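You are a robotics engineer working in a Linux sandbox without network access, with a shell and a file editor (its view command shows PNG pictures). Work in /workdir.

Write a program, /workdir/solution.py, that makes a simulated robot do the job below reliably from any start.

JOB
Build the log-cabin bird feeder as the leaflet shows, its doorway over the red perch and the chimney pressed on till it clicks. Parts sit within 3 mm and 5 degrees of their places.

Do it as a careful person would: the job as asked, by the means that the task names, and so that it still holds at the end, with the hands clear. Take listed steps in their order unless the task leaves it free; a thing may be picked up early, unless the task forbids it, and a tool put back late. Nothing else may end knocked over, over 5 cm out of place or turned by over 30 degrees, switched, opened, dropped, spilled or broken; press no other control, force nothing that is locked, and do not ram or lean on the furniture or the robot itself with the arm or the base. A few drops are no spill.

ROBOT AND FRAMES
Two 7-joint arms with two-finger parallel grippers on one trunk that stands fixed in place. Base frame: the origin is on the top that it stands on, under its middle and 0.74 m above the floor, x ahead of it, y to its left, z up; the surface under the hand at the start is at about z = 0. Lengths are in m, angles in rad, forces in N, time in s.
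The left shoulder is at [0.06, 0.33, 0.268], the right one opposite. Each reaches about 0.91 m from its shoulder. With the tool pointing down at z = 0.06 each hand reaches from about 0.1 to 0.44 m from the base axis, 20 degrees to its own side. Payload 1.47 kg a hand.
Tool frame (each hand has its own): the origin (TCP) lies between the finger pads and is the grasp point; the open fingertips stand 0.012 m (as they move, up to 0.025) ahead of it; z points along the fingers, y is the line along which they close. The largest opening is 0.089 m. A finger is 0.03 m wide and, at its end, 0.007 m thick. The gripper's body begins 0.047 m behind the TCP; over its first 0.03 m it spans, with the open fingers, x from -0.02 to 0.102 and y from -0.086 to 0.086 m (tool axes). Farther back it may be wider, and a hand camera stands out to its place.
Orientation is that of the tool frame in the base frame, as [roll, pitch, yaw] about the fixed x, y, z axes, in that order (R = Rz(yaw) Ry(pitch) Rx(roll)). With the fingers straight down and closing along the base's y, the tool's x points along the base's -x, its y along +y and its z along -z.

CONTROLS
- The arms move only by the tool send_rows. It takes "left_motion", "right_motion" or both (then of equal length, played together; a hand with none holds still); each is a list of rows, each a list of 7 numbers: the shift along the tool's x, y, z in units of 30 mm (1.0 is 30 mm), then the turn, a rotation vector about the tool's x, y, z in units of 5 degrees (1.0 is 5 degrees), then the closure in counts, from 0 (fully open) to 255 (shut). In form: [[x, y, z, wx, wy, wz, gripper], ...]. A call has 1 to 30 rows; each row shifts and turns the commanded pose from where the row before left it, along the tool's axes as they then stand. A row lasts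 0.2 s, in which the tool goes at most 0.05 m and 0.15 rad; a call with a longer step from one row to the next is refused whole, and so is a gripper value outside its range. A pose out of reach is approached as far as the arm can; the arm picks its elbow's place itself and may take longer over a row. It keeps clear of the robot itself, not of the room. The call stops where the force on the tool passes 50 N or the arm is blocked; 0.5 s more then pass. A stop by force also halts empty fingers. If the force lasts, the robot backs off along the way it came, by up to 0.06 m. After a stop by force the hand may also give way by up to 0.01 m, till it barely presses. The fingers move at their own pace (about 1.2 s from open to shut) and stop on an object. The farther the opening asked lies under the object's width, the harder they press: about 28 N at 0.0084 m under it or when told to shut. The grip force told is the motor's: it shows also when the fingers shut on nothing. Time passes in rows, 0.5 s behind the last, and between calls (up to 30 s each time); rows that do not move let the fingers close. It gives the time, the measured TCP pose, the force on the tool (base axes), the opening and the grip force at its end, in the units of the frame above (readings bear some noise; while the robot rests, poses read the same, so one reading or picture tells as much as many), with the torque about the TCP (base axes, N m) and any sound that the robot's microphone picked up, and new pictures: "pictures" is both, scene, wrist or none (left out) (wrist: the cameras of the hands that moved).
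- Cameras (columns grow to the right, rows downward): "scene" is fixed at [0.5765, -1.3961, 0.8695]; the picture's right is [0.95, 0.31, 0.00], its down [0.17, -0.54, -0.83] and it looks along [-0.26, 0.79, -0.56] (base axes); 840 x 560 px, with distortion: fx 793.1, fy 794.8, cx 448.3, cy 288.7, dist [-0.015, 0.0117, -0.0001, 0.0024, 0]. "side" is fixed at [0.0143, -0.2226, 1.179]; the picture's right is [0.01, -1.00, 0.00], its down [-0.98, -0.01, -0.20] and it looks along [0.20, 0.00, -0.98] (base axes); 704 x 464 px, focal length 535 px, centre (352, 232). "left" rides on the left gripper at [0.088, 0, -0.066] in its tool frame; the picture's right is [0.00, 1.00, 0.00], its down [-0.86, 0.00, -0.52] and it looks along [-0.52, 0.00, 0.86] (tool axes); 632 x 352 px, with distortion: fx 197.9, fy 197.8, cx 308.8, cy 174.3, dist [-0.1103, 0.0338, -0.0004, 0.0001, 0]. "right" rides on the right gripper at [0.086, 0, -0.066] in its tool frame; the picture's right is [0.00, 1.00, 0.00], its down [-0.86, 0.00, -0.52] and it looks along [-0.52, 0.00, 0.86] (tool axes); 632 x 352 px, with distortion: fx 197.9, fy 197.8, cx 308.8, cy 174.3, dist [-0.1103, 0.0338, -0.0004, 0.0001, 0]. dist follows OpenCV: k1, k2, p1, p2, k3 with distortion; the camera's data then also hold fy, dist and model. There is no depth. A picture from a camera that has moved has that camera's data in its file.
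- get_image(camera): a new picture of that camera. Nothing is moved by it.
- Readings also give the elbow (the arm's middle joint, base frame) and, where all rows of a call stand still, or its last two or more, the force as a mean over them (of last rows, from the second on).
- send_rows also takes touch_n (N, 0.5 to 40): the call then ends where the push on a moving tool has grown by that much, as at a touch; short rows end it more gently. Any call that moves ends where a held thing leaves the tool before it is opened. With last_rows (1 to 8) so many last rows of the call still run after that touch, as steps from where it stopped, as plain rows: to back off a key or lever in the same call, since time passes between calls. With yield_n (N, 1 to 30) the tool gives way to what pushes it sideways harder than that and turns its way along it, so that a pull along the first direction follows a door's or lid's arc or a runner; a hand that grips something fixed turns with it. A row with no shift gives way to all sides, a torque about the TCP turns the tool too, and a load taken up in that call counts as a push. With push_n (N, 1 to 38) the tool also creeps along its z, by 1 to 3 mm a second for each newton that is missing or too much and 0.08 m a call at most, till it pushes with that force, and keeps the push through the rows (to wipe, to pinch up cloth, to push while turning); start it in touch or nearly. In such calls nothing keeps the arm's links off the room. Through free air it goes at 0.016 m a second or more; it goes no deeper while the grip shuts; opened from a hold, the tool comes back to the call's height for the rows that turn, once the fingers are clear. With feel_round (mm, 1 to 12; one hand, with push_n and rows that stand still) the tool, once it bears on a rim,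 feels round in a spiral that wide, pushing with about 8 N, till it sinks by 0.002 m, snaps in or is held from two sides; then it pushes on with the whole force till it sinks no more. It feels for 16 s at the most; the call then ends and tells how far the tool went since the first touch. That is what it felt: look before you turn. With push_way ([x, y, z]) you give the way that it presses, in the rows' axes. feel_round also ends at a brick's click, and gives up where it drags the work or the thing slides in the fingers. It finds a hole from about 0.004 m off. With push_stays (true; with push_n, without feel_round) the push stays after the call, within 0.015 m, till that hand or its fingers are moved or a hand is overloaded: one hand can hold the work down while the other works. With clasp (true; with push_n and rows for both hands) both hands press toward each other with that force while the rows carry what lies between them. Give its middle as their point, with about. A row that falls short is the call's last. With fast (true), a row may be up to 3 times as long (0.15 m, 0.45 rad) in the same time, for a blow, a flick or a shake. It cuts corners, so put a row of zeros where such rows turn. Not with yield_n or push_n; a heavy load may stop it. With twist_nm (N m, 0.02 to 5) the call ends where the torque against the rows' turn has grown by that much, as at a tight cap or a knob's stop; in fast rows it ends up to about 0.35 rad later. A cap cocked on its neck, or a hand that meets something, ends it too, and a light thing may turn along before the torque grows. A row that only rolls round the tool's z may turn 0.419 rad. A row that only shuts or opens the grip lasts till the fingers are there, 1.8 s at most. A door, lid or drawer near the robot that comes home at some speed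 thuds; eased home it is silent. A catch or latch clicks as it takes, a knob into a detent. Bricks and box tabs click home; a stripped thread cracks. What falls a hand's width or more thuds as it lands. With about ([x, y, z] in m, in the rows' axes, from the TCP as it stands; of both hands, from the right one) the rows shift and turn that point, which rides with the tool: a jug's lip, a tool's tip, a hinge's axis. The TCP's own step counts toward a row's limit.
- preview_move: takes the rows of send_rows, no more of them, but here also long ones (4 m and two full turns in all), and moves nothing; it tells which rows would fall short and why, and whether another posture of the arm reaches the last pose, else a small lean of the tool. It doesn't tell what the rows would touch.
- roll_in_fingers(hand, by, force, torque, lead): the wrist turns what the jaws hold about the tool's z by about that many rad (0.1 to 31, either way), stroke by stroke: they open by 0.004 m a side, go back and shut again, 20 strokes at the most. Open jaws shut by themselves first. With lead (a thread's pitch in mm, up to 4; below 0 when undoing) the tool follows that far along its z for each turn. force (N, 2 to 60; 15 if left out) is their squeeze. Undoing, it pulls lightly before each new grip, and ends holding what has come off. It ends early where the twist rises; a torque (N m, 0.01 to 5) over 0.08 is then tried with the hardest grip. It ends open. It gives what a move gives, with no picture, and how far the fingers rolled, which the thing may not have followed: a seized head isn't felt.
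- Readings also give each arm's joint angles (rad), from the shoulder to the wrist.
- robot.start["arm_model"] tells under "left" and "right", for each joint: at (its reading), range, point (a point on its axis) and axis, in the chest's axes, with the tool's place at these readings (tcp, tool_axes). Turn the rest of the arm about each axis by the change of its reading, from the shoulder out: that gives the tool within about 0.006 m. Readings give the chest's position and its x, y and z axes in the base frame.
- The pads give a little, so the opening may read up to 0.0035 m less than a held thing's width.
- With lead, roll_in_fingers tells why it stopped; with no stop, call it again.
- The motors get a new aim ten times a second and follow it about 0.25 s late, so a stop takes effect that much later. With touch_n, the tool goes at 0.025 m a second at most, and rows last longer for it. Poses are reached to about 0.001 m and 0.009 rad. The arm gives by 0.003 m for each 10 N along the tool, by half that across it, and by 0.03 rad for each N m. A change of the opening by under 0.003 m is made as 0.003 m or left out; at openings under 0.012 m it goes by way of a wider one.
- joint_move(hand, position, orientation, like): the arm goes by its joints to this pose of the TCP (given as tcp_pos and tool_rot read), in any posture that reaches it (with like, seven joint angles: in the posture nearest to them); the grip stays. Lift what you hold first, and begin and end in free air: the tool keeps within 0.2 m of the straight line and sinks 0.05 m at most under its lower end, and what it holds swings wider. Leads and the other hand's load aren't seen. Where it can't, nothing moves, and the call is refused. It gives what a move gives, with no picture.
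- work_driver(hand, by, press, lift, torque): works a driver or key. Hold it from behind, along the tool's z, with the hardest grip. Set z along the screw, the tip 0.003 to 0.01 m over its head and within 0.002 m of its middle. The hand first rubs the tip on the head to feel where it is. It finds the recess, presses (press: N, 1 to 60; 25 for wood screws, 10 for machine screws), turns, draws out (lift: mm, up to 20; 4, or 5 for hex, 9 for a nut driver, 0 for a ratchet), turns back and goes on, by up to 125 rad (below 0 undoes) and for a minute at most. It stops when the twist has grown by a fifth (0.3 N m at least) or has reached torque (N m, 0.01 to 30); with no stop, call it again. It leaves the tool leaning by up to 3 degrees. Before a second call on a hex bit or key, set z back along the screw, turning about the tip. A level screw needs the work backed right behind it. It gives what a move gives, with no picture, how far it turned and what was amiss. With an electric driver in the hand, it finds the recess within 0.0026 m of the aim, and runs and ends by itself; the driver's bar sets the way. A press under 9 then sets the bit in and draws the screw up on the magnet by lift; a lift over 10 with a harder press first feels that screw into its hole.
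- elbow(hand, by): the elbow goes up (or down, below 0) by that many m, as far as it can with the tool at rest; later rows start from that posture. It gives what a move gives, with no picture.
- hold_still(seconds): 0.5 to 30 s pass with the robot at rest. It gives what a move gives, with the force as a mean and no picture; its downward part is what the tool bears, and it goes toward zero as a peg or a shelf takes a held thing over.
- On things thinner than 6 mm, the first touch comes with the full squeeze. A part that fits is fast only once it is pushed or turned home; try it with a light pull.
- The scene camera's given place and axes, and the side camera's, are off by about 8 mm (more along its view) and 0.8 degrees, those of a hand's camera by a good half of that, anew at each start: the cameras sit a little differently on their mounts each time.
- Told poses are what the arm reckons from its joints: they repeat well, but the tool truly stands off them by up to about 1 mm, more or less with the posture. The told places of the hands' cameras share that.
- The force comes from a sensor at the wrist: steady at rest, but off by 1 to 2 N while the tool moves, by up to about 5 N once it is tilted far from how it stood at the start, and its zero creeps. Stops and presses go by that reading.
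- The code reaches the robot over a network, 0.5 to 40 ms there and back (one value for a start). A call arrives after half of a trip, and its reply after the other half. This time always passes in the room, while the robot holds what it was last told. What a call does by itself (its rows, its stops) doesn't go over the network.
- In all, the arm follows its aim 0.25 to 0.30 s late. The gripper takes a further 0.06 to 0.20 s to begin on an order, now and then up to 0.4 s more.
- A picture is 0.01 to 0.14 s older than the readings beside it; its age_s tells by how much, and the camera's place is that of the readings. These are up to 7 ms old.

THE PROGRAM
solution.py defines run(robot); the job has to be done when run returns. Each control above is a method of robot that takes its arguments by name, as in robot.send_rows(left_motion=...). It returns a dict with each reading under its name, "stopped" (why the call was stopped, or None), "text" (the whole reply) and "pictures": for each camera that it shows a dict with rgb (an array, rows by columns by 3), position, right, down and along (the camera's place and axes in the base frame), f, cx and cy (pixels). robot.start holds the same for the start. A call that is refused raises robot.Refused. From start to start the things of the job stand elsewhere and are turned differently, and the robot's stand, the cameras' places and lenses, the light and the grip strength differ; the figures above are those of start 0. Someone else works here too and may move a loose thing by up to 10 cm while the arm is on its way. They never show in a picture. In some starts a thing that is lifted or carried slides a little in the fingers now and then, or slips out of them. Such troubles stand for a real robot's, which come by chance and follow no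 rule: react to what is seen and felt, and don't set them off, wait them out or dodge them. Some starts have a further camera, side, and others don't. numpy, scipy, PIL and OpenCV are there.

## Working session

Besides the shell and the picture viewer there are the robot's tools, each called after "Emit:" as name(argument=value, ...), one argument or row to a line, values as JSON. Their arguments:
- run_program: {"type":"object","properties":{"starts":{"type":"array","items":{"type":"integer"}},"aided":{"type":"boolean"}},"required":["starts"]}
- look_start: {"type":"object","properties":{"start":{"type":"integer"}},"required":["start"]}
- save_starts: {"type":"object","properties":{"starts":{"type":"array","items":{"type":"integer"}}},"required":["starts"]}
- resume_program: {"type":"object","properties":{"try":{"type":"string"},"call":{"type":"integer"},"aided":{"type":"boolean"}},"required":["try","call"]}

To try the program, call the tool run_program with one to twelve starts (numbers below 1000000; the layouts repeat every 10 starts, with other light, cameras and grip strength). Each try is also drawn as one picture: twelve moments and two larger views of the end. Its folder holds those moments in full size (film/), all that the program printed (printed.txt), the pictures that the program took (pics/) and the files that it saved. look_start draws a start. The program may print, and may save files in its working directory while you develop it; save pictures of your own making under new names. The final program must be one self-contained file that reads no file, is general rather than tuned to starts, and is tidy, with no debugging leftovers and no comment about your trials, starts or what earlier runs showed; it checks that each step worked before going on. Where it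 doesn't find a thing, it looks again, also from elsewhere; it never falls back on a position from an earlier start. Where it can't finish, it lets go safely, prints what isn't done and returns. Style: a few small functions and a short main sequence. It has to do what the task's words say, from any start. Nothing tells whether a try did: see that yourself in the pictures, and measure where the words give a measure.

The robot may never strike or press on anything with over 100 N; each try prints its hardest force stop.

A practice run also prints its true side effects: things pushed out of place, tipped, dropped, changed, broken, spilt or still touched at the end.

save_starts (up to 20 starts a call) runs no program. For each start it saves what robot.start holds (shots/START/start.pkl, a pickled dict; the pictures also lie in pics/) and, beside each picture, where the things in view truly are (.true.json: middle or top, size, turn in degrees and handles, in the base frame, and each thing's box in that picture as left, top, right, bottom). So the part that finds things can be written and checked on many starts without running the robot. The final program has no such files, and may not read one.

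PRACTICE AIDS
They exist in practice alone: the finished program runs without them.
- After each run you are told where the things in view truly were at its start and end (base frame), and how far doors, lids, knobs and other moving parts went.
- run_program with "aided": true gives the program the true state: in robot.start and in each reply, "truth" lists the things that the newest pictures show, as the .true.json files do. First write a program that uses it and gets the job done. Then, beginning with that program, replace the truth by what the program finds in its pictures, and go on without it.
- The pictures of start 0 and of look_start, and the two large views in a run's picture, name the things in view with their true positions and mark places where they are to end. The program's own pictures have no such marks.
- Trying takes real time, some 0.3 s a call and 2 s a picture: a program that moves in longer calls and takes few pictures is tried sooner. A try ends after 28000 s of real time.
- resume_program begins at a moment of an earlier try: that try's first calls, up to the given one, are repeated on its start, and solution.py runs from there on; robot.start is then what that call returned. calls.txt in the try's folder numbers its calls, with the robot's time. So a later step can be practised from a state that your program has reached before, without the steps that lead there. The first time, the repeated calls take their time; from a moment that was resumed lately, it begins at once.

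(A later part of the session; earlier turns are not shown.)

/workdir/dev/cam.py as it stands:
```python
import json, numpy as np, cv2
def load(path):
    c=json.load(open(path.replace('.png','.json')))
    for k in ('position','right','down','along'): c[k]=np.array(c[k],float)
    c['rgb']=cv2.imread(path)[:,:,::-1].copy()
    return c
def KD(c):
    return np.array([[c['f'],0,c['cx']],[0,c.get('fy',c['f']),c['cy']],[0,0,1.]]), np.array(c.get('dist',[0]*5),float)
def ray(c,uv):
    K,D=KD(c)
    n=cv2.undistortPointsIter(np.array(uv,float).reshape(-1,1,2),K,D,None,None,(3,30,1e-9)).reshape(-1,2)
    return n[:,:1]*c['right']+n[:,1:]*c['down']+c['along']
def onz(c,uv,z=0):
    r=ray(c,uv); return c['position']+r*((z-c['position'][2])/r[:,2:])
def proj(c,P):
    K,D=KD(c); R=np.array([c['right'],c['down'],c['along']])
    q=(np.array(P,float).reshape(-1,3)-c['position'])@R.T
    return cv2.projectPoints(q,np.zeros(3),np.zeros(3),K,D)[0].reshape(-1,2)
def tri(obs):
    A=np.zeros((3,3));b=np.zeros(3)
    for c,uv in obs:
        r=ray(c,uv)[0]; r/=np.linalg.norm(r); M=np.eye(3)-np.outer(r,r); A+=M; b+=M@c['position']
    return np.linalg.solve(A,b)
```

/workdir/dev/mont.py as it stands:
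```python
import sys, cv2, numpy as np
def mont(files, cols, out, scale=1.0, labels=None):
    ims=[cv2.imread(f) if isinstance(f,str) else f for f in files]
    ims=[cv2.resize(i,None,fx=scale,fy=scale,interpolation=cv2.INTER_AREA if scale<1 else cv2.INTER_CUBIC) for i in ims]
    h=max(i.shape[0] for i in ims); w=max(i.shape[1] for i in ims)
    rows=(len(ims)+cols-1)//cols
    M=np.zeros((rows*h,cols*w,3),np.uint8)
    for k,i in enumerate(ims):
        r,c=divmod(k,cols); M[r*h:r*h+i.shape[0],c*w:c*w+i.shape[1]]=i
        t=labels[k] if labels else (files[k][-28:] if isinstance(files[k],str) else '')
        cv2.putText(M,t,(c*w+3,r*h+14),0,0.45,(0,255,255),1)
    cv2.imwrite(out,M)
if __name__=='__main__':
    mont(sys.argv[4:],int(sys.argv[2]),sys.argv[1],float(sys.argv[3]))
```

```bash
cd /workdir; cat > dev/leaf.py <<'E'
from cam import *
import glob
P='../runs/003_start2/pics/'
o=np.array([0.660,-0.0394,0.268]); a=np.array([0.6898,-0.4689,0.2969]); b=np.array([0.5159,-0.0555,0.0127]); c=np.array([0.5594,-0.4708,0.0233])
ex=(a-o+c-b); ex[2]=0; ex/=np.linalg.norm(ex); ey=(b-o+c-a); ey-=ex*(ey@ex); ey/=np.linalg.norm(ey)
mid=(o+a+b+c)/4
from mont import mont
def rect(cam,u0,u1,v0,v1,s=3000):
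    U,V=np.meshgrid(np.arange(u0,u1,1/s),np.arange(v0,v1,1/s))
    Q=mid+U[...,None]*ex+V[...,None]*ey
    uv=proj(cam,Q).reshape(*U.shape,2).astype(np.float32)
    return cv2.remap(cam['rgb'][:,:,::-1].copy(),uv[...,0],uv[...,1],cv2.INTER_LANCZOS4)
rows=[]
for l,r,v0,v1 in (('004_left','021_right',-0.14,-0.01),('007_left','023_right',-0.055,0.075),('009_left','025_right',0.03,0.16)):
    rows.append(np.hstack([rect(load(P+l+'.png'),-0.23,0.02,v0,v1),rect(load(P+r+'.png'),-0.02,0.23,v0,v1)]))
w=min(r.shape[1] for r in rows)
cv2.imwrite('../v/a.png',np.vstack([r[:,:w] for r in rows]))
E
cd dev; python3 leaf.py
```

```text
(no output)
```

View /workdir/v/a.png

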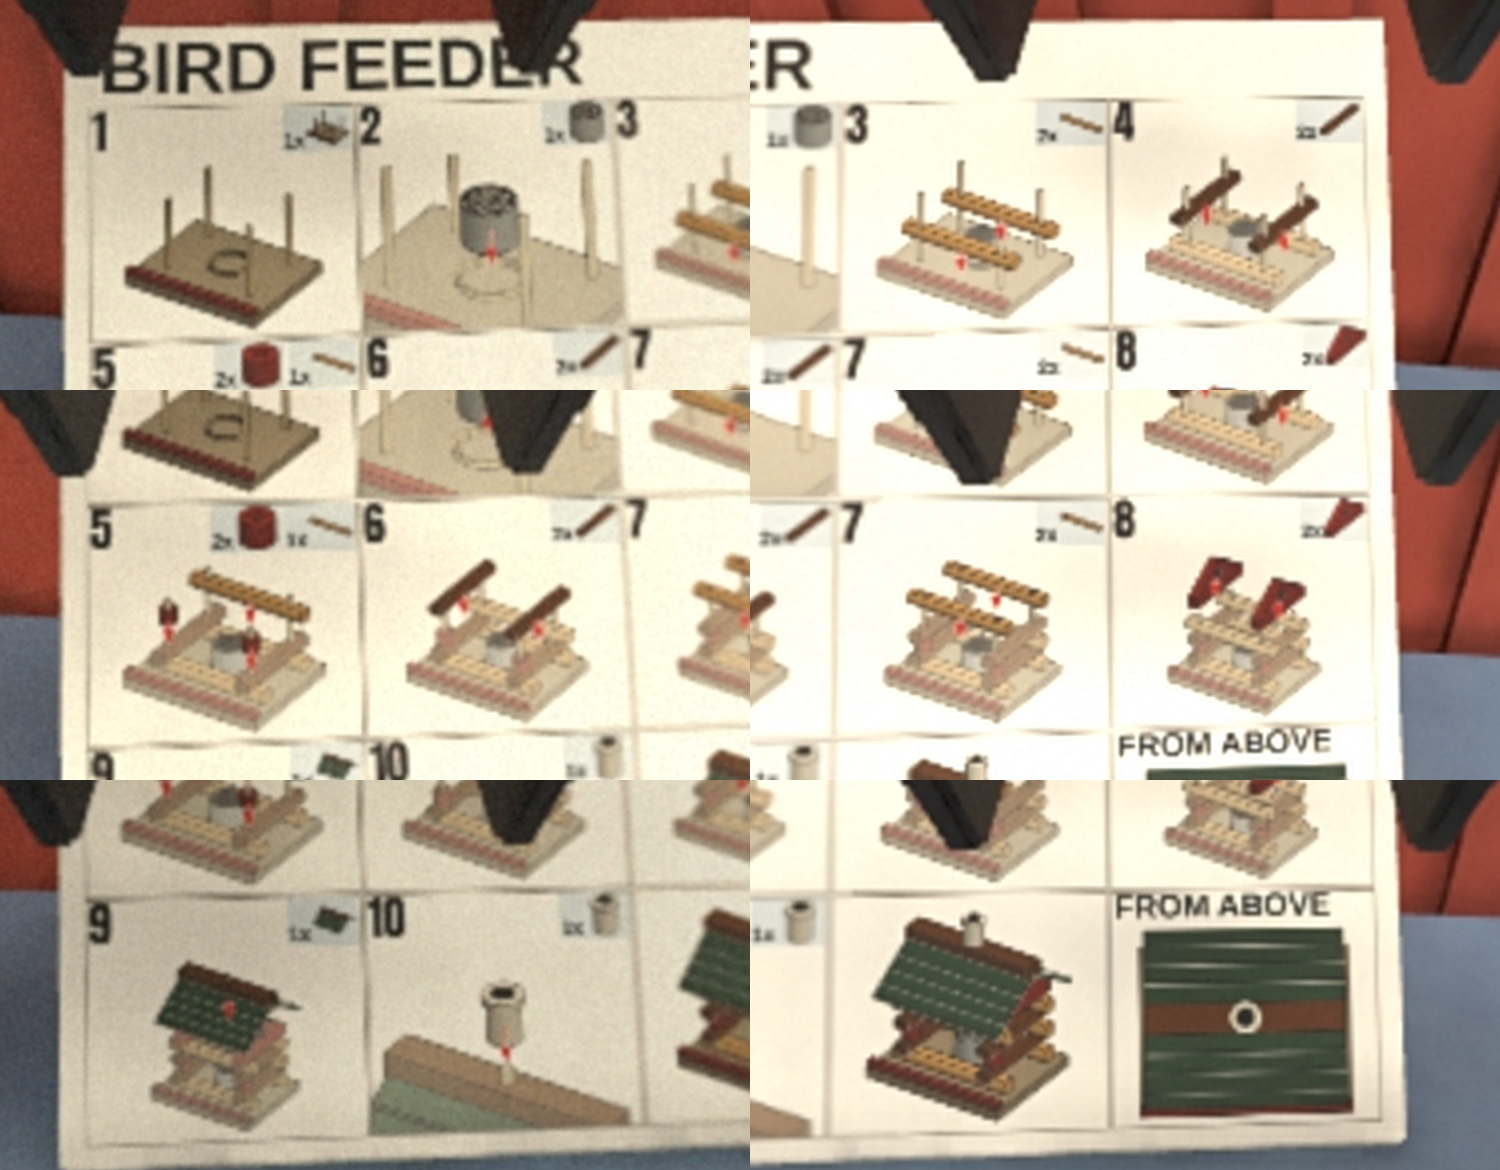

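```bash
cd /workdir; python3 dev/mont.py v/a.png 1 2 runs/003_start2/pics/0{29,34}_left.png; python3 - <<'E'
import json
for n in ('029','034'): print(open(f'/workdir/runs/003_start2/pics/{n}_left.json').read())
E
```

```text
{"position": [0.2116, -0.26, 0.3151], "right": [0.0051, 1.0, 0.0062], "down": [0.8553, -0.0076, 0.518], "along": [0.5181, 0.0026, -0.8553], "f": 197.9, "cx": 308.8, "cy": 174.3, "fy": 197.8, "dist": [-0.1103, 0.0338, -0.0004, 0.0001, 0], "model": "radial", "age_s": 0.057}
{"position": [0.3003, -0.0132, 0.2678], "right": [1.0, -0.0062, 0.0031], "down": [-0.0069, -0.8558, 0.5173], "along": [-0.0005, -0.5173, -0.8558], "f": 197.9, "cx": 308.8, "cy": 174.3, "fy": 197.8, "dist": [-0.1103, 0.0338, -0.0004, 0.0001, 0], "model": "radial", "age_s": 0.035}
```

View /workdir/v/a.png

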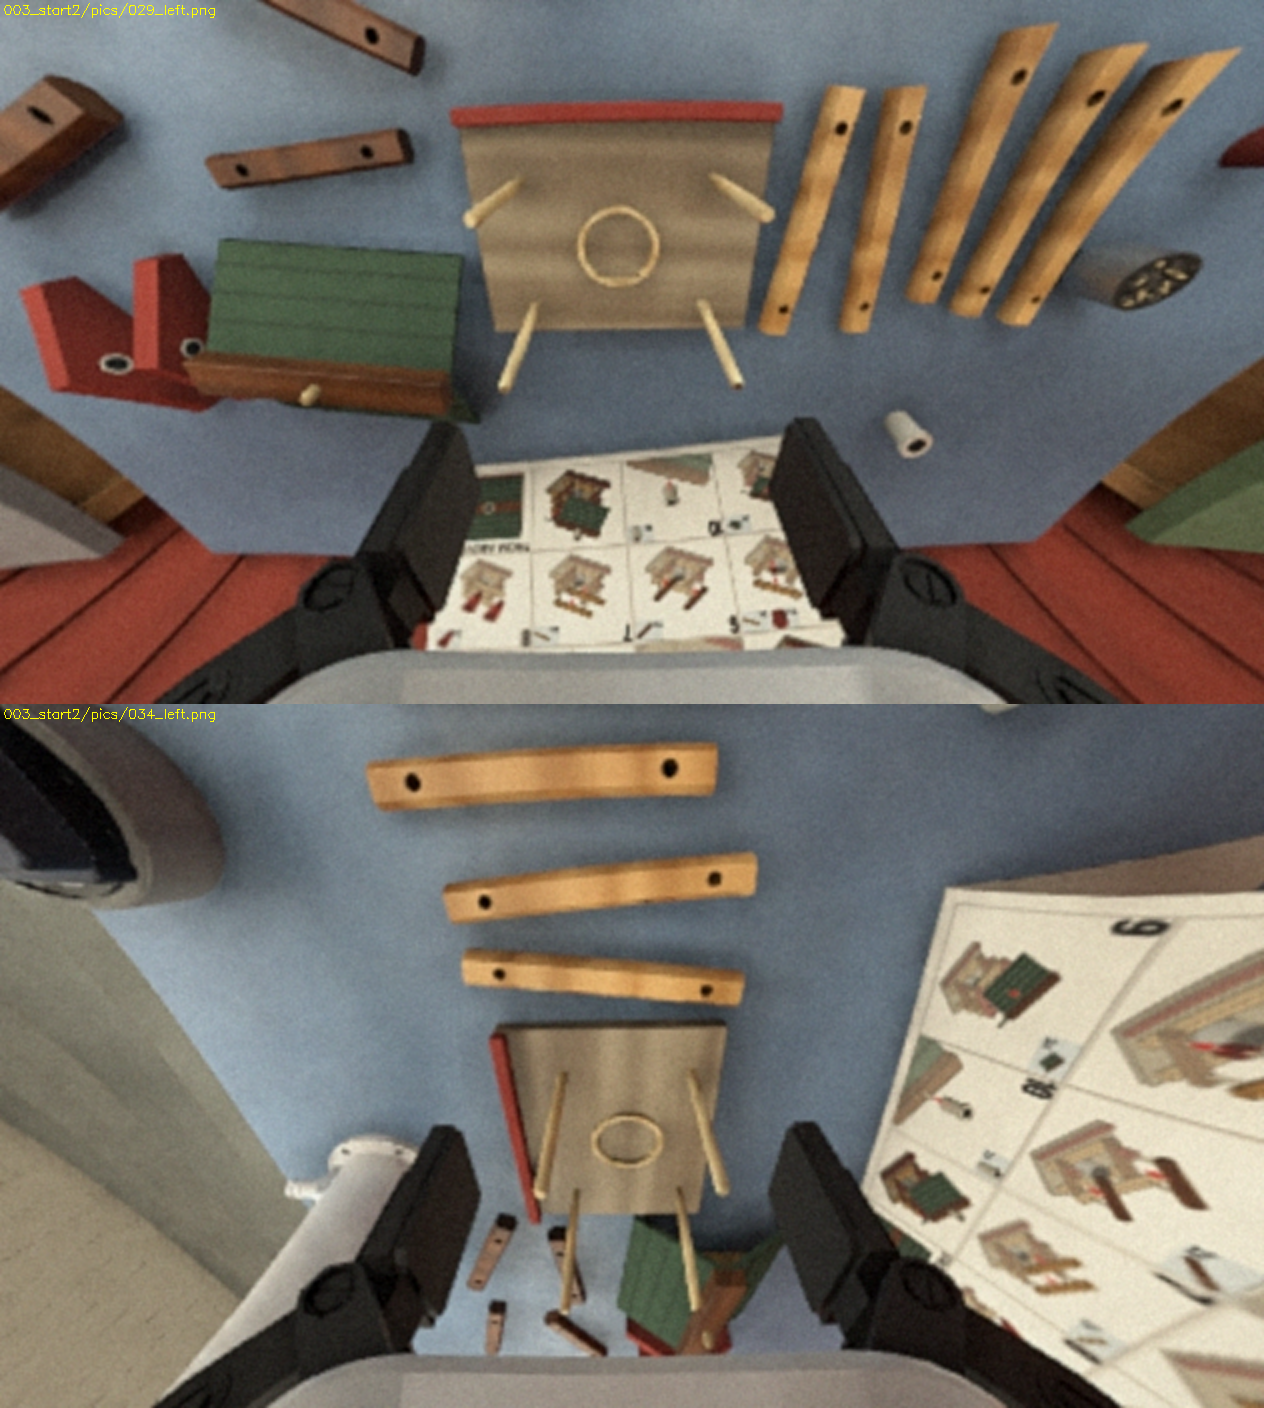

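```bash
cd /workdir/dev; python3 -c "
from cam import *
np.set_printoptions(precision=4,suppress=True)
a=load('../runs/003_start2/pics/029_left.png'); b=load('../runs/003_start2/pics/034_left.png')
A=lambda u,v:(u/2-.25,v/2-.25); B=lambda u,v:(u/2-.25,(v-704)/2-.25)
for p,q in [((470,219),(564,1308)),((768,215),(540,1194)),((505,387),(696,1307)),((738,383),(724,1191)),((518,180),(576,1190)),((714,177),(564,1074)),((536,303),(682,1189)),((703,301),(692,1072)),((619,246),(627,1141)),((743,327),(726,1024)),((496,330),(699,1213)),((781,103),(491,1038)),((452,110),(531,1222))]:
    print(tri([(a,A(*p)),(b,B(*q))]))
h=onz(b,[B(413,782),B(670,768),B(485,902),B(714,879),B(499,974),B(706,990)],0.02); print(h, np.linalg.norm(h[::2]-h[1::2],axis=1))
h=onz(a,[A(241,170),A(367,152)],0.02); print(h, np.linalg.norm(h[::2]-h[1::2],axis=1))
"

```

```text
[ 0.2559 -0.3323  0.1195]
[ 0.2547 -0.1882  0.1254]
[ 0.3576 -0.3296  0.1206]
[ 0.3552 -0.1872  0.1243]
[ 0.2546 -0.334   0.0021]
[ 0.2538 -0.1887  0.0072]
[ 0.359  -0.3314  0.0022]
[ 0.3549 -0.1869  0.0072]
[ 0.3048 -0.2586  0.01  ]
[ 0.3796 -0.1468  0.0044]
[ 0.3822 -0.3699  0.0038]
[ 0.204  -0.1505  0.0167]
[ 0.2059 -0.3712  0.014 ]
[[ 0.1898  0.01    0.02  ]
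 [ 0.3287  0.0132  0.02  ]
 [ 0.22   -0.0551  0.02  ]
 [ 0.3575 -0.0432  0.02  ]
 [ 0.2219 -0.1013  0.02  ]
 [ 0.3596 -0.1139  0.02  ]] [0.1389 0.1381 0.1383]
[[ 0.2352 -0.5337  0.02  ]
 [ 0.2273 -0.4343  0.02  ]] [0.0996]
```

```bash
cd /workdir; cat > dev/xlib.py <<'E'
import numpy as np, cv2, pickle
from scipy.spatial.transform import Rotation as Rot
CAM_P=np.array([0.087,0,-0.066]); CAM_A=np.array([-0.5177,0,0.8556])
SH={'left':np.array([0.06,0.33]),'right':np.array([0.06,-0.33])}
def ori(psi,tilt=0.0):
    """psi: azimuth of tool x (camera side). tilt>0: the camera side rises"""
    return Rot.from_euler('z',psi)*Rot.from_euler('y',-tilt)*Rot.from_euler('x',np.pi)
class X:
    def __init__(s,robot):
        s.r=robot; s.last=robot.start; s.g={'left':0,'right':0}; s.n=0
    def pose(s,h):
        return np.array(s.last[h+'_tcp_pos']), Rot.from_euler('xyz',s.last[h+'_tool_rot'])
    def state(s,h):
        p,R=s.pose(h); ax=R.as_matrix(); psi=np.arctan2(ax[1,1],ax[0,1])+np.pi/2
        th=np.arctan2(*(p[:2]-SH[h])[::-1]); q7=s.last[h+'_joint angles'][6]*(1 if h=='left' else -1)
        psi+=2*np.pi*np.round((th+q7-psi)/2/np.pi)
        return np.array([*p,psi,np.arcsin(np.clip(ax[2,0],-1,1))])
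    def rows(s,h,wps,step=0.04,turn=0.12):
        p,R=s.pose(h); a=s.state(h); rows=[]
        for b in wps:
            b=np.array(list(b)+[0]*(5-len(b)),float)
            n=int(max(1,np.ceil(np.linalg.norm((b-a)[:3])/step),np.ceil(np.linalg.norm((b-a)[3:])/turn)))
            for i in range(1,n+1):
                c=a+(b-a)*i/n; Q=ori(*c[3:])
                rows.append([*(R.inv().apply(c[:3]-p)/0.03),*((R.inv()*Q).as_rotvec()/np.radians(5)),s.g[h]])
                p,R=c[:3],Q
            a=b
        return [[float(v) for v in r] for r in rows]
    def go(s,h,*wps,step=0.04,turn=0.12,**kw):
        rows=s.rows(h,wps,step,turn)
        for i in range(0,len(rows),30):
            s.last=s.r.send_rows(**{h+'_motion':rows[i:i+30]},**kw)
            if s.last['stopped']: print('STOP',s.last['stopped']); break
        p,R=s.pose(h)
        print(h,'at',s.state(h).round(4),'err',((p-np.array(wps[-1][:3]))*1000).round(1),'F',s.last[h+'_wrist_force'],'q',s.last[h+'_joint angles'])
        return s.last
    def pre(s,h,*wps):
        r=s.r.preview_move(**{h+'_motion':s.rows(h,wps,0.3,1.0)}); print('PRE',h,wps[-1],r['text'][:400]); return r
    def grip(s,h,g):
        s.g[h]=g
        s.last=s.r.send_rows(**{h+'_motion':[[0,0,0,0,0,0,g]]})
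        print(h,'g',g,'gap',s.last[h+'_finger_gap'],s.last[h+'_grasp_force'])
    def shot(s,cam):
        r=s.r.get_image(camera=cam); return r['pictures'][cam]
    def camto(s,h,target,dist,psi,tilt=0,**kw):
        R=ori(psi,tilt); c=np.array(target)-dist*R.apply(CAM_A)
        return s.go(h,(*(c-R.apply(CAM_P)),psi,tilt),**kw)
E
cat > dev/e1.py <<'E'
def run(robot):
    x=X(robot); pi=np.pi
    print(x.state('left'),x.state('right'))
    x.go('left',(0.33,0.2,0.25,-pi/2))
    x.go('right',(0.25,-0.6,0.25,-pi/2),(0.3,-0.26,0.25,0))
    for g in (60,120,160,180,200,230,255,0): x.grip('right',g)
    for w in [(0.25,-0.26,0.04,pi/2),(0.22,-0.26,0.04,pi/2),(0.25,-0.26,0.04,-pi/2),(0.3,-0.33,0.04,0),(0.162,-0.416,0.025,-1.8),(0.141,-0.458,0.025,-2.02),(0.154,-0.435,0.025,-1.4),(0.083,-0.563,0.025,-2.1)]:
        r=x.pre('right',(w[0],w[1],0.2,w[3]),w)
    print(r.keys())
    x.shot('right')
    x.go('right',(0.255,-0.17,0.17,pi/2)); x.shot('right')
    x.go('right',(0.255,-0.26,0.16,pi/2)); x.shot('right')
    x.go('right',(0.3,-0.19,0.16,0)); x.shot('right')
    x.go('right',(0.33,-0.08,0.16,0),(0.33,-0.08,0.12,0))
    x.grip('right',180)
    x.go('left',(0.36,0.14,0.17,pi/2,0.0)); x.shot('left')
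    x.camto('left',(0.36,-0.08,0.19),0.2,pi/2,-0.0); x.shot('left')
E
cat > dev/e1.py <<'E'
def run(robot):
    x=X(robot); pi=np.pi
    print(x.state('left'),x.state('right'))
    x.go('left',(0.33,0.25,0.25,-pi/2))
    x.go('right',(0.25,-0.6,0.25,-pi/2),(0.3,-0.26,0.25,0))
    for g in (60,120,160,180,200,230,255,0): x.grip('right',g)
    for w in [(0.25,-0.26,0.04,pi/2),(0.22,-0.26,0.04,pi/2),(0.25,-0.26,0.04,-pi/2),(0.3,-0.33,0.04,0),(0.162,-0.416,0.025,-1.8),(0.141,-0.458,0.025,-2.02),(0.154,-0.435,0.025,-1.4),(0.083,-0.563,0.025,-2.1)]:
        r=x.pre('right',(w[0],w[1],0.2,w[3]),w)
    print(r.keys())
    x.shot('right')
    x.go('right',(0.255,-0.17,0.17,pi/2)); x.shot('right')
    x.go('right',(0.255,-0.26,0.16,pi/2)); x.shot('right')
    x.go('right',(0.3,-0.19,0.16,0)); x.shot('right')
    x.go('right',(0.33,-0.08,0.16,0),(0.33,-0.08,0.12,0))
    x.grip('right',180)
    x.go('left',(0.36,0.25,0.25,pi/2,0.0))
    x.camto('left',(0.36,-0.08,0.17),0.24,pi/2,-0.0); x.shot('left')
    x.go('left',(0.36,0.14,0.2,pi/2,0.0))
    x.go('right',(0.33,-0.08,0.12,pi/2)); x.shot('left'); x.shot('scene'); x.shot('side')
E
python3 - <<'E'
import sys; sys.path.insert(0,'/workdir/dev')
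from xlib import *
for t in (0,0.5,-0.5):
  R=ori(np.pi/2,t); print(R.apply(CAM_A), R.apply(CAM_P))
E
```

```text
[-1.01717118e-17 -5.17700000e-01 -8.55600000e-01] [1.12352118e-17 8.70000000e-02 6.60000000e-02]
[ 1.28912853e-16 -4.41280015e-02 -9.99058241e-01] [-4.39231984e-18  4.47075973e-02  9.96304709e-02]
[-2.93404190e-17 -8.64520983e-01 -5.02661039e-01] [1.14075416e-17 1.07991768e-01 1.62104272e-02]
```

```bash
cd /workdir; python3 - <<'E'
s=open('dev/e1.py').read()
i=s.index("    x.go('left',(0.36,0.25,0.25,pi/2,0.0))")
s=s[:i]+"""    x.go('right',(0.36,-0.08,0.14,0))
    x.go('left',(0.45,0.25,0.25,pi/2,0.0))
    x.camto('left',(0.39,-0.08,0.19),0.23,pi/2,-0.9); x.shot('left')
    x.go('left',(0.39,0.1,0.2,pi/2,-0.9))
    x.go('right',(0.39,-0.08,0.12,-pi/2))
    x.camto('left',(0.39,-0.08,0.17),0.22,pi/2,-0.9); x.shot('left'); x.shot('scene'); x.shot('side')
"""
open('dev/e1.py','w').write(s)
E
cat dev/xlib.py dev/e1.py > solution.py
```

```text
(no output)
```

Emit:
run_program(
  starts=[2],
)

```text
start 2: the program ran to its end; ended at 46 s after 37 calls; force stops 0; side effects: none; picture: runs/004_start2/film.png
truly, at the start (base frame, m): long log middle [0.29, -0.112, 0.01], turned -6.0 degrees; long log middle [0.288, -0.053, 0.01], turned 4.0 degrees; long log middle [0.259, 0.009, 0.01], turned 1.0 degrees; long log middle [0.272, 0.063, 0.01], turned -2.0 degrees; long log middle [0.282, 0.115, 0.01], turned 0.0 degrees; short log middle [0.141, -0.458, 0.01], turned -116.0 degrees; short log middle [0.233, -0.487, 0.01], turned -86.0 degrees; short log middle [0.104, -0.665, 0.01], turned -104.0 degrees; short log middle [0.229, -0.689, 0.01], turned -63.0 degrees; door block middle [0.073, 0.153, 0.01], turned -59.0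 degrees; feeder gable middle [0.377, -0.653, 0.035], turned -88.0 degrees; door block middle [0.241, 0.21, 0.01], turned -88.0 degrees; feeder gable middle [0.396, -0.732, 0.035], turned -69.0 degrees; seed cup middle [0.329, 0.175, 0.02], turned -103.0 degrees; feeder roof middle [0.393, -0.503, 0.047], turned -96.0 degrees; feeder chimney middle [0.51, 0.052, 0.02], turned -156.0 degrees
truly, at the end (base frame, m): long log middle [0.29, -0.112, 0.01], turned -6.0 degrees; long log middle [0.288, -0.053, 0.01], turned 4.0 degrees; long log middle [0.259, 0.009, 0.01], turned 1.0 degrees; long log middle [0.272, 0.063, 0.01], turned -2.0 degrees; long log middle [0.282, 0.115, 0.01], turned 0.0 degrees; short log middle [0.141, -0.458, 0.01], turned -116.0 degrees; short log middle [0.233, -0.487, 0.01], turned -86.0 degrees; short log middle [0.104, -0.665, 0.01], turned -104.0 degrees; short log middle [0.229, -0.689, 0.01], turned -63.0 degrees; door block middle [0.073, 0.153, 0.01], turned -59.0 degrees; feeder gable middle [0.377, -0.653, 0.035], turned -88.0 degrees; door block middle [0.241, 0.21, 0.01], turned -88.0 degrees; feeder gable middle [0.396, -0.732, 0.035], turned -69.0 degrees; seed cup middle [0.329, 0.175, 0.02], turned -103.0 degrees; feeder roof middle [0.393, -0.503, 0.047], turned -96.0 degrees; feeder chimney middle [0.51, 0.052, 0.02], turned -156.0 degrees
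 row is in reach
PRE right (0.22, -0.26, 0.04, 1.5707963267948966) every row is in reach
PRE right (0.25, -0.26, 0.04, -1.5707963267948966) every row is in reach
PRE right (0.3, -0.33, 0.04, 0) every row is in reach
PRE right (0.162, -0.416, 0.025, -1.8) right hand would fall short: row 2, 3 (row 2: the arm would meet the robot's body; short by 0.038 m and 0.332 rad; no clear posture reaches the last pose from here; it does with the tool turned by [0.052, 0.262, 0.0] rad about the base axes)
PRE right (0.141, -0.458, 0.025, -2.02) right hand would fall short: row 4 (row 4: joint 2, 4 at its end (1 is at the shoulder); short by 0.056 m and 0.0 rad; another posture of the arm reaches the last pose)
PRE right (0.154, -0.435, 0.025, -1.4) right hand would fall short: row 3 (row 3: joint 2, 4 at its end (1 is at the shoulder); short by 0.072 m and 0.0 rad; another posture of the arm reaches the last pose)
PRE right (0.083, -0.563, 0.025, -2.1) every row is in reach
dict_keys(['stopped', 'text', 'every row is in reach', 'pictures'])
right at [ 0.2556 -0.1699  0.1705  1.565   0.005 ] err [0.6 0.1 0.5] F [0.0, 0.0, 0.0] q [0.304, -0.791, 0.367, 2.822, 0.297, 1.093, -1.138]
right at [ 0.256  -0.2605  0.1594  1.574   0.007 ] err [ 1.  -0.5 -0.6] F [-0.3, -0.3, -0.1] q [0.18, -0.981, 0.159, 2.964, 0.15, 1.157, -1.367]
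right at [ 0.2999 -0.1898  0.1603 -0.002   0.    ] err [-0.1  0.2  0.3] F [-0.3, 0.2, 0.1] q [-0.175, -0.759, 0.689, 2.752, 0.504, 1.084, 0.11]
right at [ 0.3303 -0.0788  0.1205 -0.002   0.004 ] err [0.3 1.2 0.5] F [-0.1, 0.0, 0.1] q [-0.354, -0.365, 1.105, 2.546, 0.457, 0.813, 0.401]
right g 180 gap 0.026 0.1
right at [ 0.3607 -0.0804  0.1398 -0.002  -0.009 ] err [ 0.7 -0.4 -0.2] F [0.2, 0.6, 0.5] q [-0.445, -0.297, 1.115, 2.443, 0.356, 0.871, 0.417]
left at [0.4509 0.2503 0.2494 1.568  0.002 ] err [ 0.9  0.3 -0.6] F [-0.2, 0.0, -0.5] q [-0.396, -0.288, 0.543, 2.231, 0.159, 1.171, 1.632]
left at [ 0.3896  0.0427  0.245   1.5734 -0.899 ] err [-0.4  0.3 -1.2] F [-0.3, 0.0, -0.5] q [-0.084, -0.344, 0.438, 2.513, 1.262, 1.037, 1.162]
left at [ 0.3893  0.0996  0.2003  1.5714 -0.9   ] err [-0.7 -0.4  0.3] F [-0.4, 0.8, -0.5] q [-0.141, -0.297, 0.346, 2.602, 1.23, 1.07, 0.981]
right at [ 0.3901 -0.0794  0.12   -1.569   0.003 ] err [0.1 0.6 0. ] F [0.2, -0.1, -0.2] q [-0.906, -0.492, 1.515, 2.37, 0.634, 0.904, 1.747]
left at [ 0.3905  0.0327  0.2244  1.5656 -0.904 ] err [ 0.5  0.2 -0.5] F [-0.7, 0.5, -0.4] q [-0.056, -0.276, 0.452, 2.515, 1.302, 0.979, 1.112]
```

```bash
cd /workdir; head -c 1500 runs/004_start2/printed.txt; ls runs/004_start2/pics | grep png | tr '\n' ' '; cd runs/004_start2/pics; python3 - <<'E'
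import cv2,glob,sys
sys.path.insert(0,'/workdir/dev')
from mont import mont
L=sorted(glob.glob('*_left.png'))[-2:]
mont([cv2.imread(f)[::-1,::-1][:,130:530].copy() for f in L],2,'/workdir/v/a.png',2,L)
E
```

```text
[ 0.4623 -0.019   0.2493 -3.142   0.    ] [ 6.83000000e-02 -7.30400000e-01  2.57900000e-01 -3.14218531e+00
  2.64697796e-23]
left at [ 0.3291  0.2497  0.249  -1.566   0.005 ] err [-0.9 -0.3 -1. ] F [0.0, 0.3, 0.1] q [0.257, -0.691, 0.024, 2.576, 0.021, 1.251, -1.299]
right at [ 0.2985 -0.2596  0.2496  0.005   0.002 ] err [-1.5  0.4 -0.4] F [-0.3, -0.1, 0.0] q [-0.258, -0.906, 0.408, 2.627, 0.319, 1.386, -0.063]
right g 60 gap 0.0679 0.0
right g 120 gap 0.0468 0.0
right g 160 gap 0.0329 0.1
right g 180 gap 0.026 0.0
right g 200 gap 0.0187 0.0
right g 230 gap 0.0079 0.0
right g 255 gap 0.0 22.4
right g 0 gap 0.0883 0.1
PRE right (0.25, -0.26, 0.04, 1.5707963267948966) every row is in reach
PRE right (0.22, -0.26, 0.04, 1.5707963267948966) every row is in reach
PRE right (0.25, -0.26, 0.04, -1.5707963267948966) every row is in reach
PRE right (0.3, -0.33, 0.04, 0) every row is in reach
PRE right (0.162, -0.416, 0.025, -1.8) right hand would fall short: row 2, 3 (row 2: the arm would meet the robot's body; short by 0.038 m and 0.332 rad; no clear posture reaches the last pose from here; it does with the tool turned by [0.052, 0.262, 0.0] rad about the base axes)
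PRE right (0.141, -0.458, 0.025, -2.02) right hand would fall short: row 4 (row 4: joint 2, 4 at its end (1 is at the shoulder); short by 0.056 m and 0.0 rad; another posture of the arm reaches the last pose)
PRE right (0.154, -0.435, 0.025, -1.4) right hand would fall short: row 3 (row 3: joint 2, 4 at its end (1 is at t000_left.png 000_right.png 000_scene.png 000_side.png 021_right.png 024_right.png 026_right.png 028_right.png 036_left.png 041_left.png 042_scene.png 043_side.png 
```

View /workdir/v/a.png

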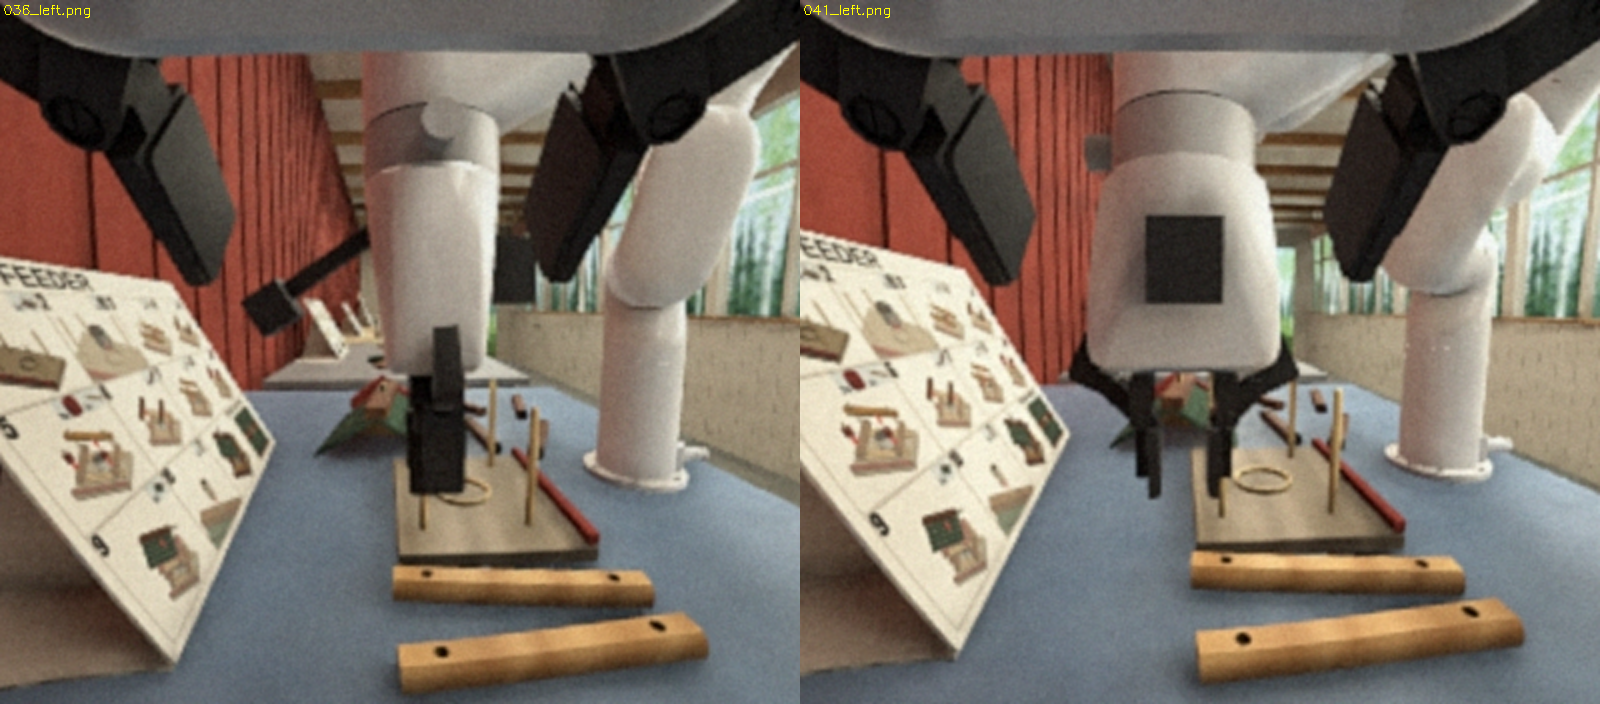

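```bash
cd /workdir/dev; python3 -c "
from cam import *
np.set_printoptions(precision=3,suppress=True)
a=load('../runs/004_start2/pics/036_left.png'); b=load('../runs/004_start2/pics/041_left.png')
A=lambda u,v:(631-(130+u/2-.25),351-(v/2-.25))
def ony(c,uv,y):
    r=ray(c,[uv])[0]; return c['position']+r*(y-c['position'][1])/r[1]
t=np.array([0.3607,-0.0804,0.1398])
for n,p,dy in [('cam',(241,303),.012),('cam',(267,335),.012),('cam',(297,313),.012),('cam',(273,280),.012),('strut',(292,298),.005),('strut',(370,243),.005),('body',(370,200),0.02),('body',(390,368),0.04),('body',(487,362),0.04),('body',(497,170),0.02),('box',(535,303),.02),('box',(535,238),.02),('tip',(412,492),0.02),('tip',(463,492),0.02)]:
    print(n,ony(a,A(*p),t[1]+dy)-t)
t=np.array([0.3901,-0.0794,0.12])
for n,p,dy in [('box',(1145,215),.055),('box',(1224,303),.055),('tip',(1148,498),.015),('tip',(1160,498),.015),('f',(1137,475),0.015),('f',(1133,425),0.015),('f',(1070,378),0.005),('f',(1297,378),0.005),('body',(1090,360),0.02)]:
    print(n,ony(b,A(p[0]-800,p[1]),t[1]+dy)-t)
"
cd ../runs/004_start2/pics; python3 /workdir/dev/mont.py /workdir/v/a.png 1 2 024_right.png 028_right.png
```

```text
cam [0.108 0.012 0.079]
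cam [0.094 0.012 0.062]
cam [0.077 0.012 0.074]
cam [0.09  0.012 0.092]
strut [0.081 0.005 0.082]
strut [0.037 0.005 0.112]
body [0.036 0.02  0.132]
body [0.026 0.04  0.048]
body [-0.021  0.04   0.05 ]
body [-0.029  0.02   0.147]
box [-0.051  0.02   0.079]
box [-0.05   0.02   0.113]
tip [ 0.014  0.02  -0.027]
tip [-0.015  0.02  -0.027]
box [0.016 0.055 0.113]
box [-0.016  0.055  0.078]
tip [ 0.019  0.015 -0.027]
tip [ 0.013  0.015 -0.027]
f [ 0.025  0.015 -0.014]
f [0.027 0.015 0.014]
f [0.062 0.005 0.038]
f [-0.062  0.005  0.038]
body [0.047 0.02  0.05 ]
```

View /workdir/v/a.png

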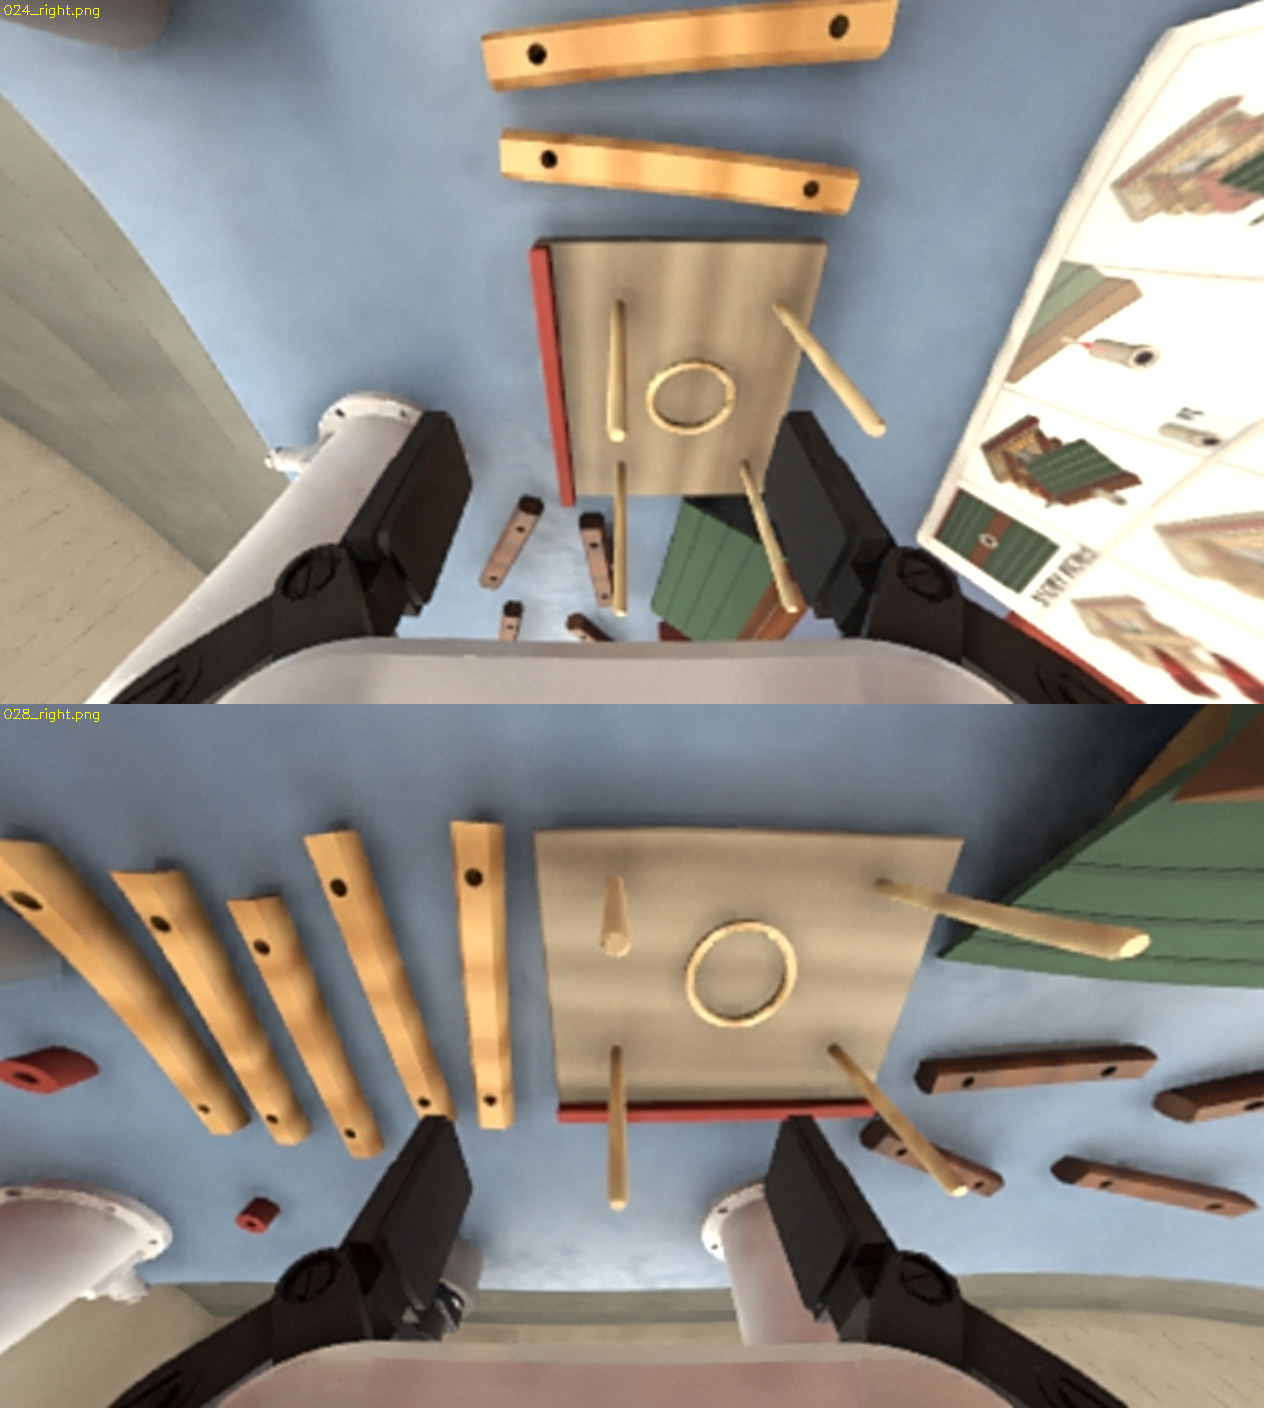

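```bash
cd /workdir; cat > dev/e1.py <<'E'
def run(robot):
    x=X(robot); pi=np.pi; h='left'
    x.go('left',(0.33,0.1,0.25,-pi/2),(0.3,-0.26,0.17,-pi/2,0.2))
    def rep(t): print(t,(x.state(h)*1000).round(1),x.last[h+'_wrist_force'],x.last['time'])
    for i in range(3):
        x.last=robot.send_rows(left_motion=[[0,0,0,0,0,0,0]]); rep('zero')
    for i in range(6):
        x.last=robot.send_rows(left_motion=[[0,0.01,0,0,0,0,0]]); rep('y+.3')
    for i in range(6):
        x.last=robot.send_rows(left_motion=[[0,-0.01,0,0,0,0,0]]); rep('y-.3')
    for i in range(6):
        x.last=robot.send_rows(left_motion=[[0,0,0,0,0,0.03,0]]); rep('rz2.6')
    for i in range(5):
        x.go(h,(0.3,-0.26,0.17,-pi/2,0.2)); rep('servo')
    for i in range(5):
        x.last=robot.send_rows(left_motion=[[0,0,0.1,0,0,0,0]],touch_n=2); rep('dz3')
    print(x.last['text'])
E
cat dev/xlib.py dev/e1.py > solution.py
```

```text
(no output)
```

Emit:
run_program(
  starts=[3],
)

```text
start 3: the program ran to its end; ended at 30 s after 32 calls; force stops 0; side effects: none; picture: runs/005_start3/film.png
truly, at the start (base frame, m): long log middle [0.295, -0.107, 0.01], turned 8.0 degrees; long log middle [0.302, -0.044, 0.01], turned 2.0 degrees; long log middle [0.292, 0.013, 0.01], turned 3.0 degrees; long log middle [0.296, 0.068, 0.01], turned 0.0 degrees; long log middle [0.261, 0.124, 0.01], turned -5.0 degrees; short log middle [0.162, -0.464, 0.01], turned -74.0 degrees; short log middle [0.234, -0.465, 0.01], turned -87.0 degrees; short log middle [0.155, -0.634, 0.01], turned -108.0 degrees; short log middle [0.239, -0.654, 0.01], turned -95.0 degrees; door block middle [0.192, 0.214, 0.01], turned -71.0 degrees; feeder gable middle [0.365, -0.654, 0.035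], turned -86.0 degrees; door block middle [0.274, 0.201, 0.01], turned -81.0 degrees; feeder gable middle [0.402, -0.712, 0.035], turned -98.0 degrees; seed cup middle [0.341, 0.222, 0.02], turned -82.0 degrees; feeder roof middle [0.4, -0.509, 0.047], turned -94.0 degrees; feeder chimney middle [0.505, 0.051, 0.02], turned -166.0 degrees
truly, at the end (base frame, m): long log middle [0.295, -0.107, 0.01], turned 8.0 degrees; long log middle [0.302, -0.044, 0.01], turned 2.0 degrees; long log middle [0.292, 0.013, 0.01], turned 3.0 degrees; long log middle [0.296, 0.068, 0.01], turned 0.0 degrees; long log middle [0.261, 0.124, 0.01], turned -5.0 degrees; short log middle [0.162, -0.464, 0.01], turned -74.0 degrees; short log middle [0.234, -0.465, 0.01], turned -87.0 degrees; short log middle [0.155, -0.634, 0.01], turned -108.0 degrees; short log middle [0.239, -0.654, 0.01], turned -95.0 degrees; feeder gable middle [0.365, -0.654, 0.035], turned -86.0 degrees; door block middle [0.274, 0.201, 0.01], turned -81.0 degrees; feeder gable middle [0.402, -0.712, 0.035], turned -98.0 degrees; seed cup middle [0.341, 0.222, 0.02], turned -82.0 degrees; feeder roof middle [0.4, -0.509, 0.047], turned -94.0 degrees; feeder chimney middle [0.505, 0.051, 0.02], turned -166.0 degrees; feeder floor middle [0.292, -0.26, 0.066], turned -90.0 degrees
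170.4 -1577.7   199. ] [0.0, 0.3, 0.2] 19.4
rz2.6 [  299.9  -260.2   170.3 -1577.7   199. ] [0.1, 0.3, 0.2] 20.2
rz2.6 [  299.9  -260.2   170.4 -1577.7   199. ] [0.1, 0.2, 0.1] 20.9
rz2.6 [  300.   -260.2   170.3 -1585.7   199. ] [0.1, 0.3, 0.1] 21.6
rz2.6 [  300.   -260.2   170.3 -1585.7   199. ] [0.1, 0.0, 0.1] 22.4
left at [ 0.3    -0.2605  0.1696 -1.5709  0.199 ] err [ 0.  -0.5 -0.4] F [0.0, 0.1, 0.2] q [0.761, 0.534, 0.494, 1.611, -0.218, 0.874, -0.272]
servo [  300.   -260.5   169.6 -1570.9   199. ] [0.0, 0.1, 0.2] 23.1
left at [ 0.2999 -0.2593  0.1705 -1.5729  0.199 ] err [-0.1  0.7  0.5] F [0.0, -0.1, 0.2] q [0.759, 0.529, 0.496, 1.616, -0.216, 0.874, -0.274]
servo [  299.9  -259.3   170.5 -1572.9   199. ] [0.0, -0.1, 0.2] 23.9
left at [ 0.3001 -0.2603  0.1702 -1.5729  0.199 ] err [ 0.1 -0.3  0.2] F [-0.3, 0.1, 0.3] q [0.761, 0.532, 0.494, 1.609, -0.218, 0.876, -0.274]
servo [  300.1  -260.3   170.2 -1572.9   199. ] [-0.3, 0.1, 0.3] 24.6
left at [ 0.3002 -0.2593  0.1692 -1.5677  0.205 ] err [ 0.2  0.7 -0.8] F [-0.3, 0.2, -0.1] q [0.757, 0.527, 0.494, 1.623, -0.216, 0.864, -0.271]
servo [  300.2  -259.3   169.2 -1567.7   205. ] [-0.3, 0.2, -0.1] 25.4
left at [ 0.3002 -0.2599  0.1708 -1.5687  0.204 ] err [0.2 0.1 0.8] F [0.0, 0.2, 0.4] q [0.759, 0.529, 0.496, 1.618, -0.216, 0.869, -0.271]
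servo [  300.2  -259.9   170.8 -1568.7   204. ] [0.0, 0.2, 0.4] 26.1
dz3 [  300.3  -261.    167.8 -1568.7   203. ] [-0.2, 0.6, 0.2] 26.9
dz3 [  300.3  -260.9   164.3 -1568.7   203. ] [-0.1, 0.4, 0.4] 27.6
dz3 [  300.5  -262.1   161.5 -1568.7   204. ] [-0.4, 0.1, 0.2] 28.4
dz3 [  299.6  -263.    158.6 -1566.7   204. ] [-0.4, 0.3, 0.2] 29.1
dz3 [  299.9  -263.3   155.5 -1568.7   202. ] [0.0, -0.2, 0.0] 29.8
time: 29.8
left_tcp_pos: [0.2999, -0.2633, 0.1555]
left_tool_rot: [-3.14, -0.202, -1.569]
left_wrist_force: [0.0, -0.2, 0.0]
left_torque: [0.03, -0.01, 0.0]
left_finger_gap: 0.0889
left_grasp_force: 0.1
left_joint angles: [0.77, 0.557, 0.485, 1.62, -0.23, 0.841, -0.262]
left_elbow: [0.1819, 0.1771, 0.492]
right_tcp_pos: [0.0686, -0.7302, 0.2921]
right_tool_rot: [3.14, 0.0, 3.142]
right_wrist_force: [0.0, 0.0, 0.0]
right_torque: [0.0, -0.01, 0.0]
right_finger_gap: 0.0889
right_grasp_force: 0.1
right_joint angles: [-1.539, -0.264, -0.009, 2.131, -0.003, 1.276, 1.593]
right_elbow: [0.0591, -0.305, 0.565]
left joints allow a turn about the tool's z of: [3.142, -3.665]
chest position: [0.0001, 0.0, 0.2682]
chest axes: [[1.0, 0.0, 0.0], [0.0, 1.0, 0.0], [0.0, 0.0, 1.0]]
```

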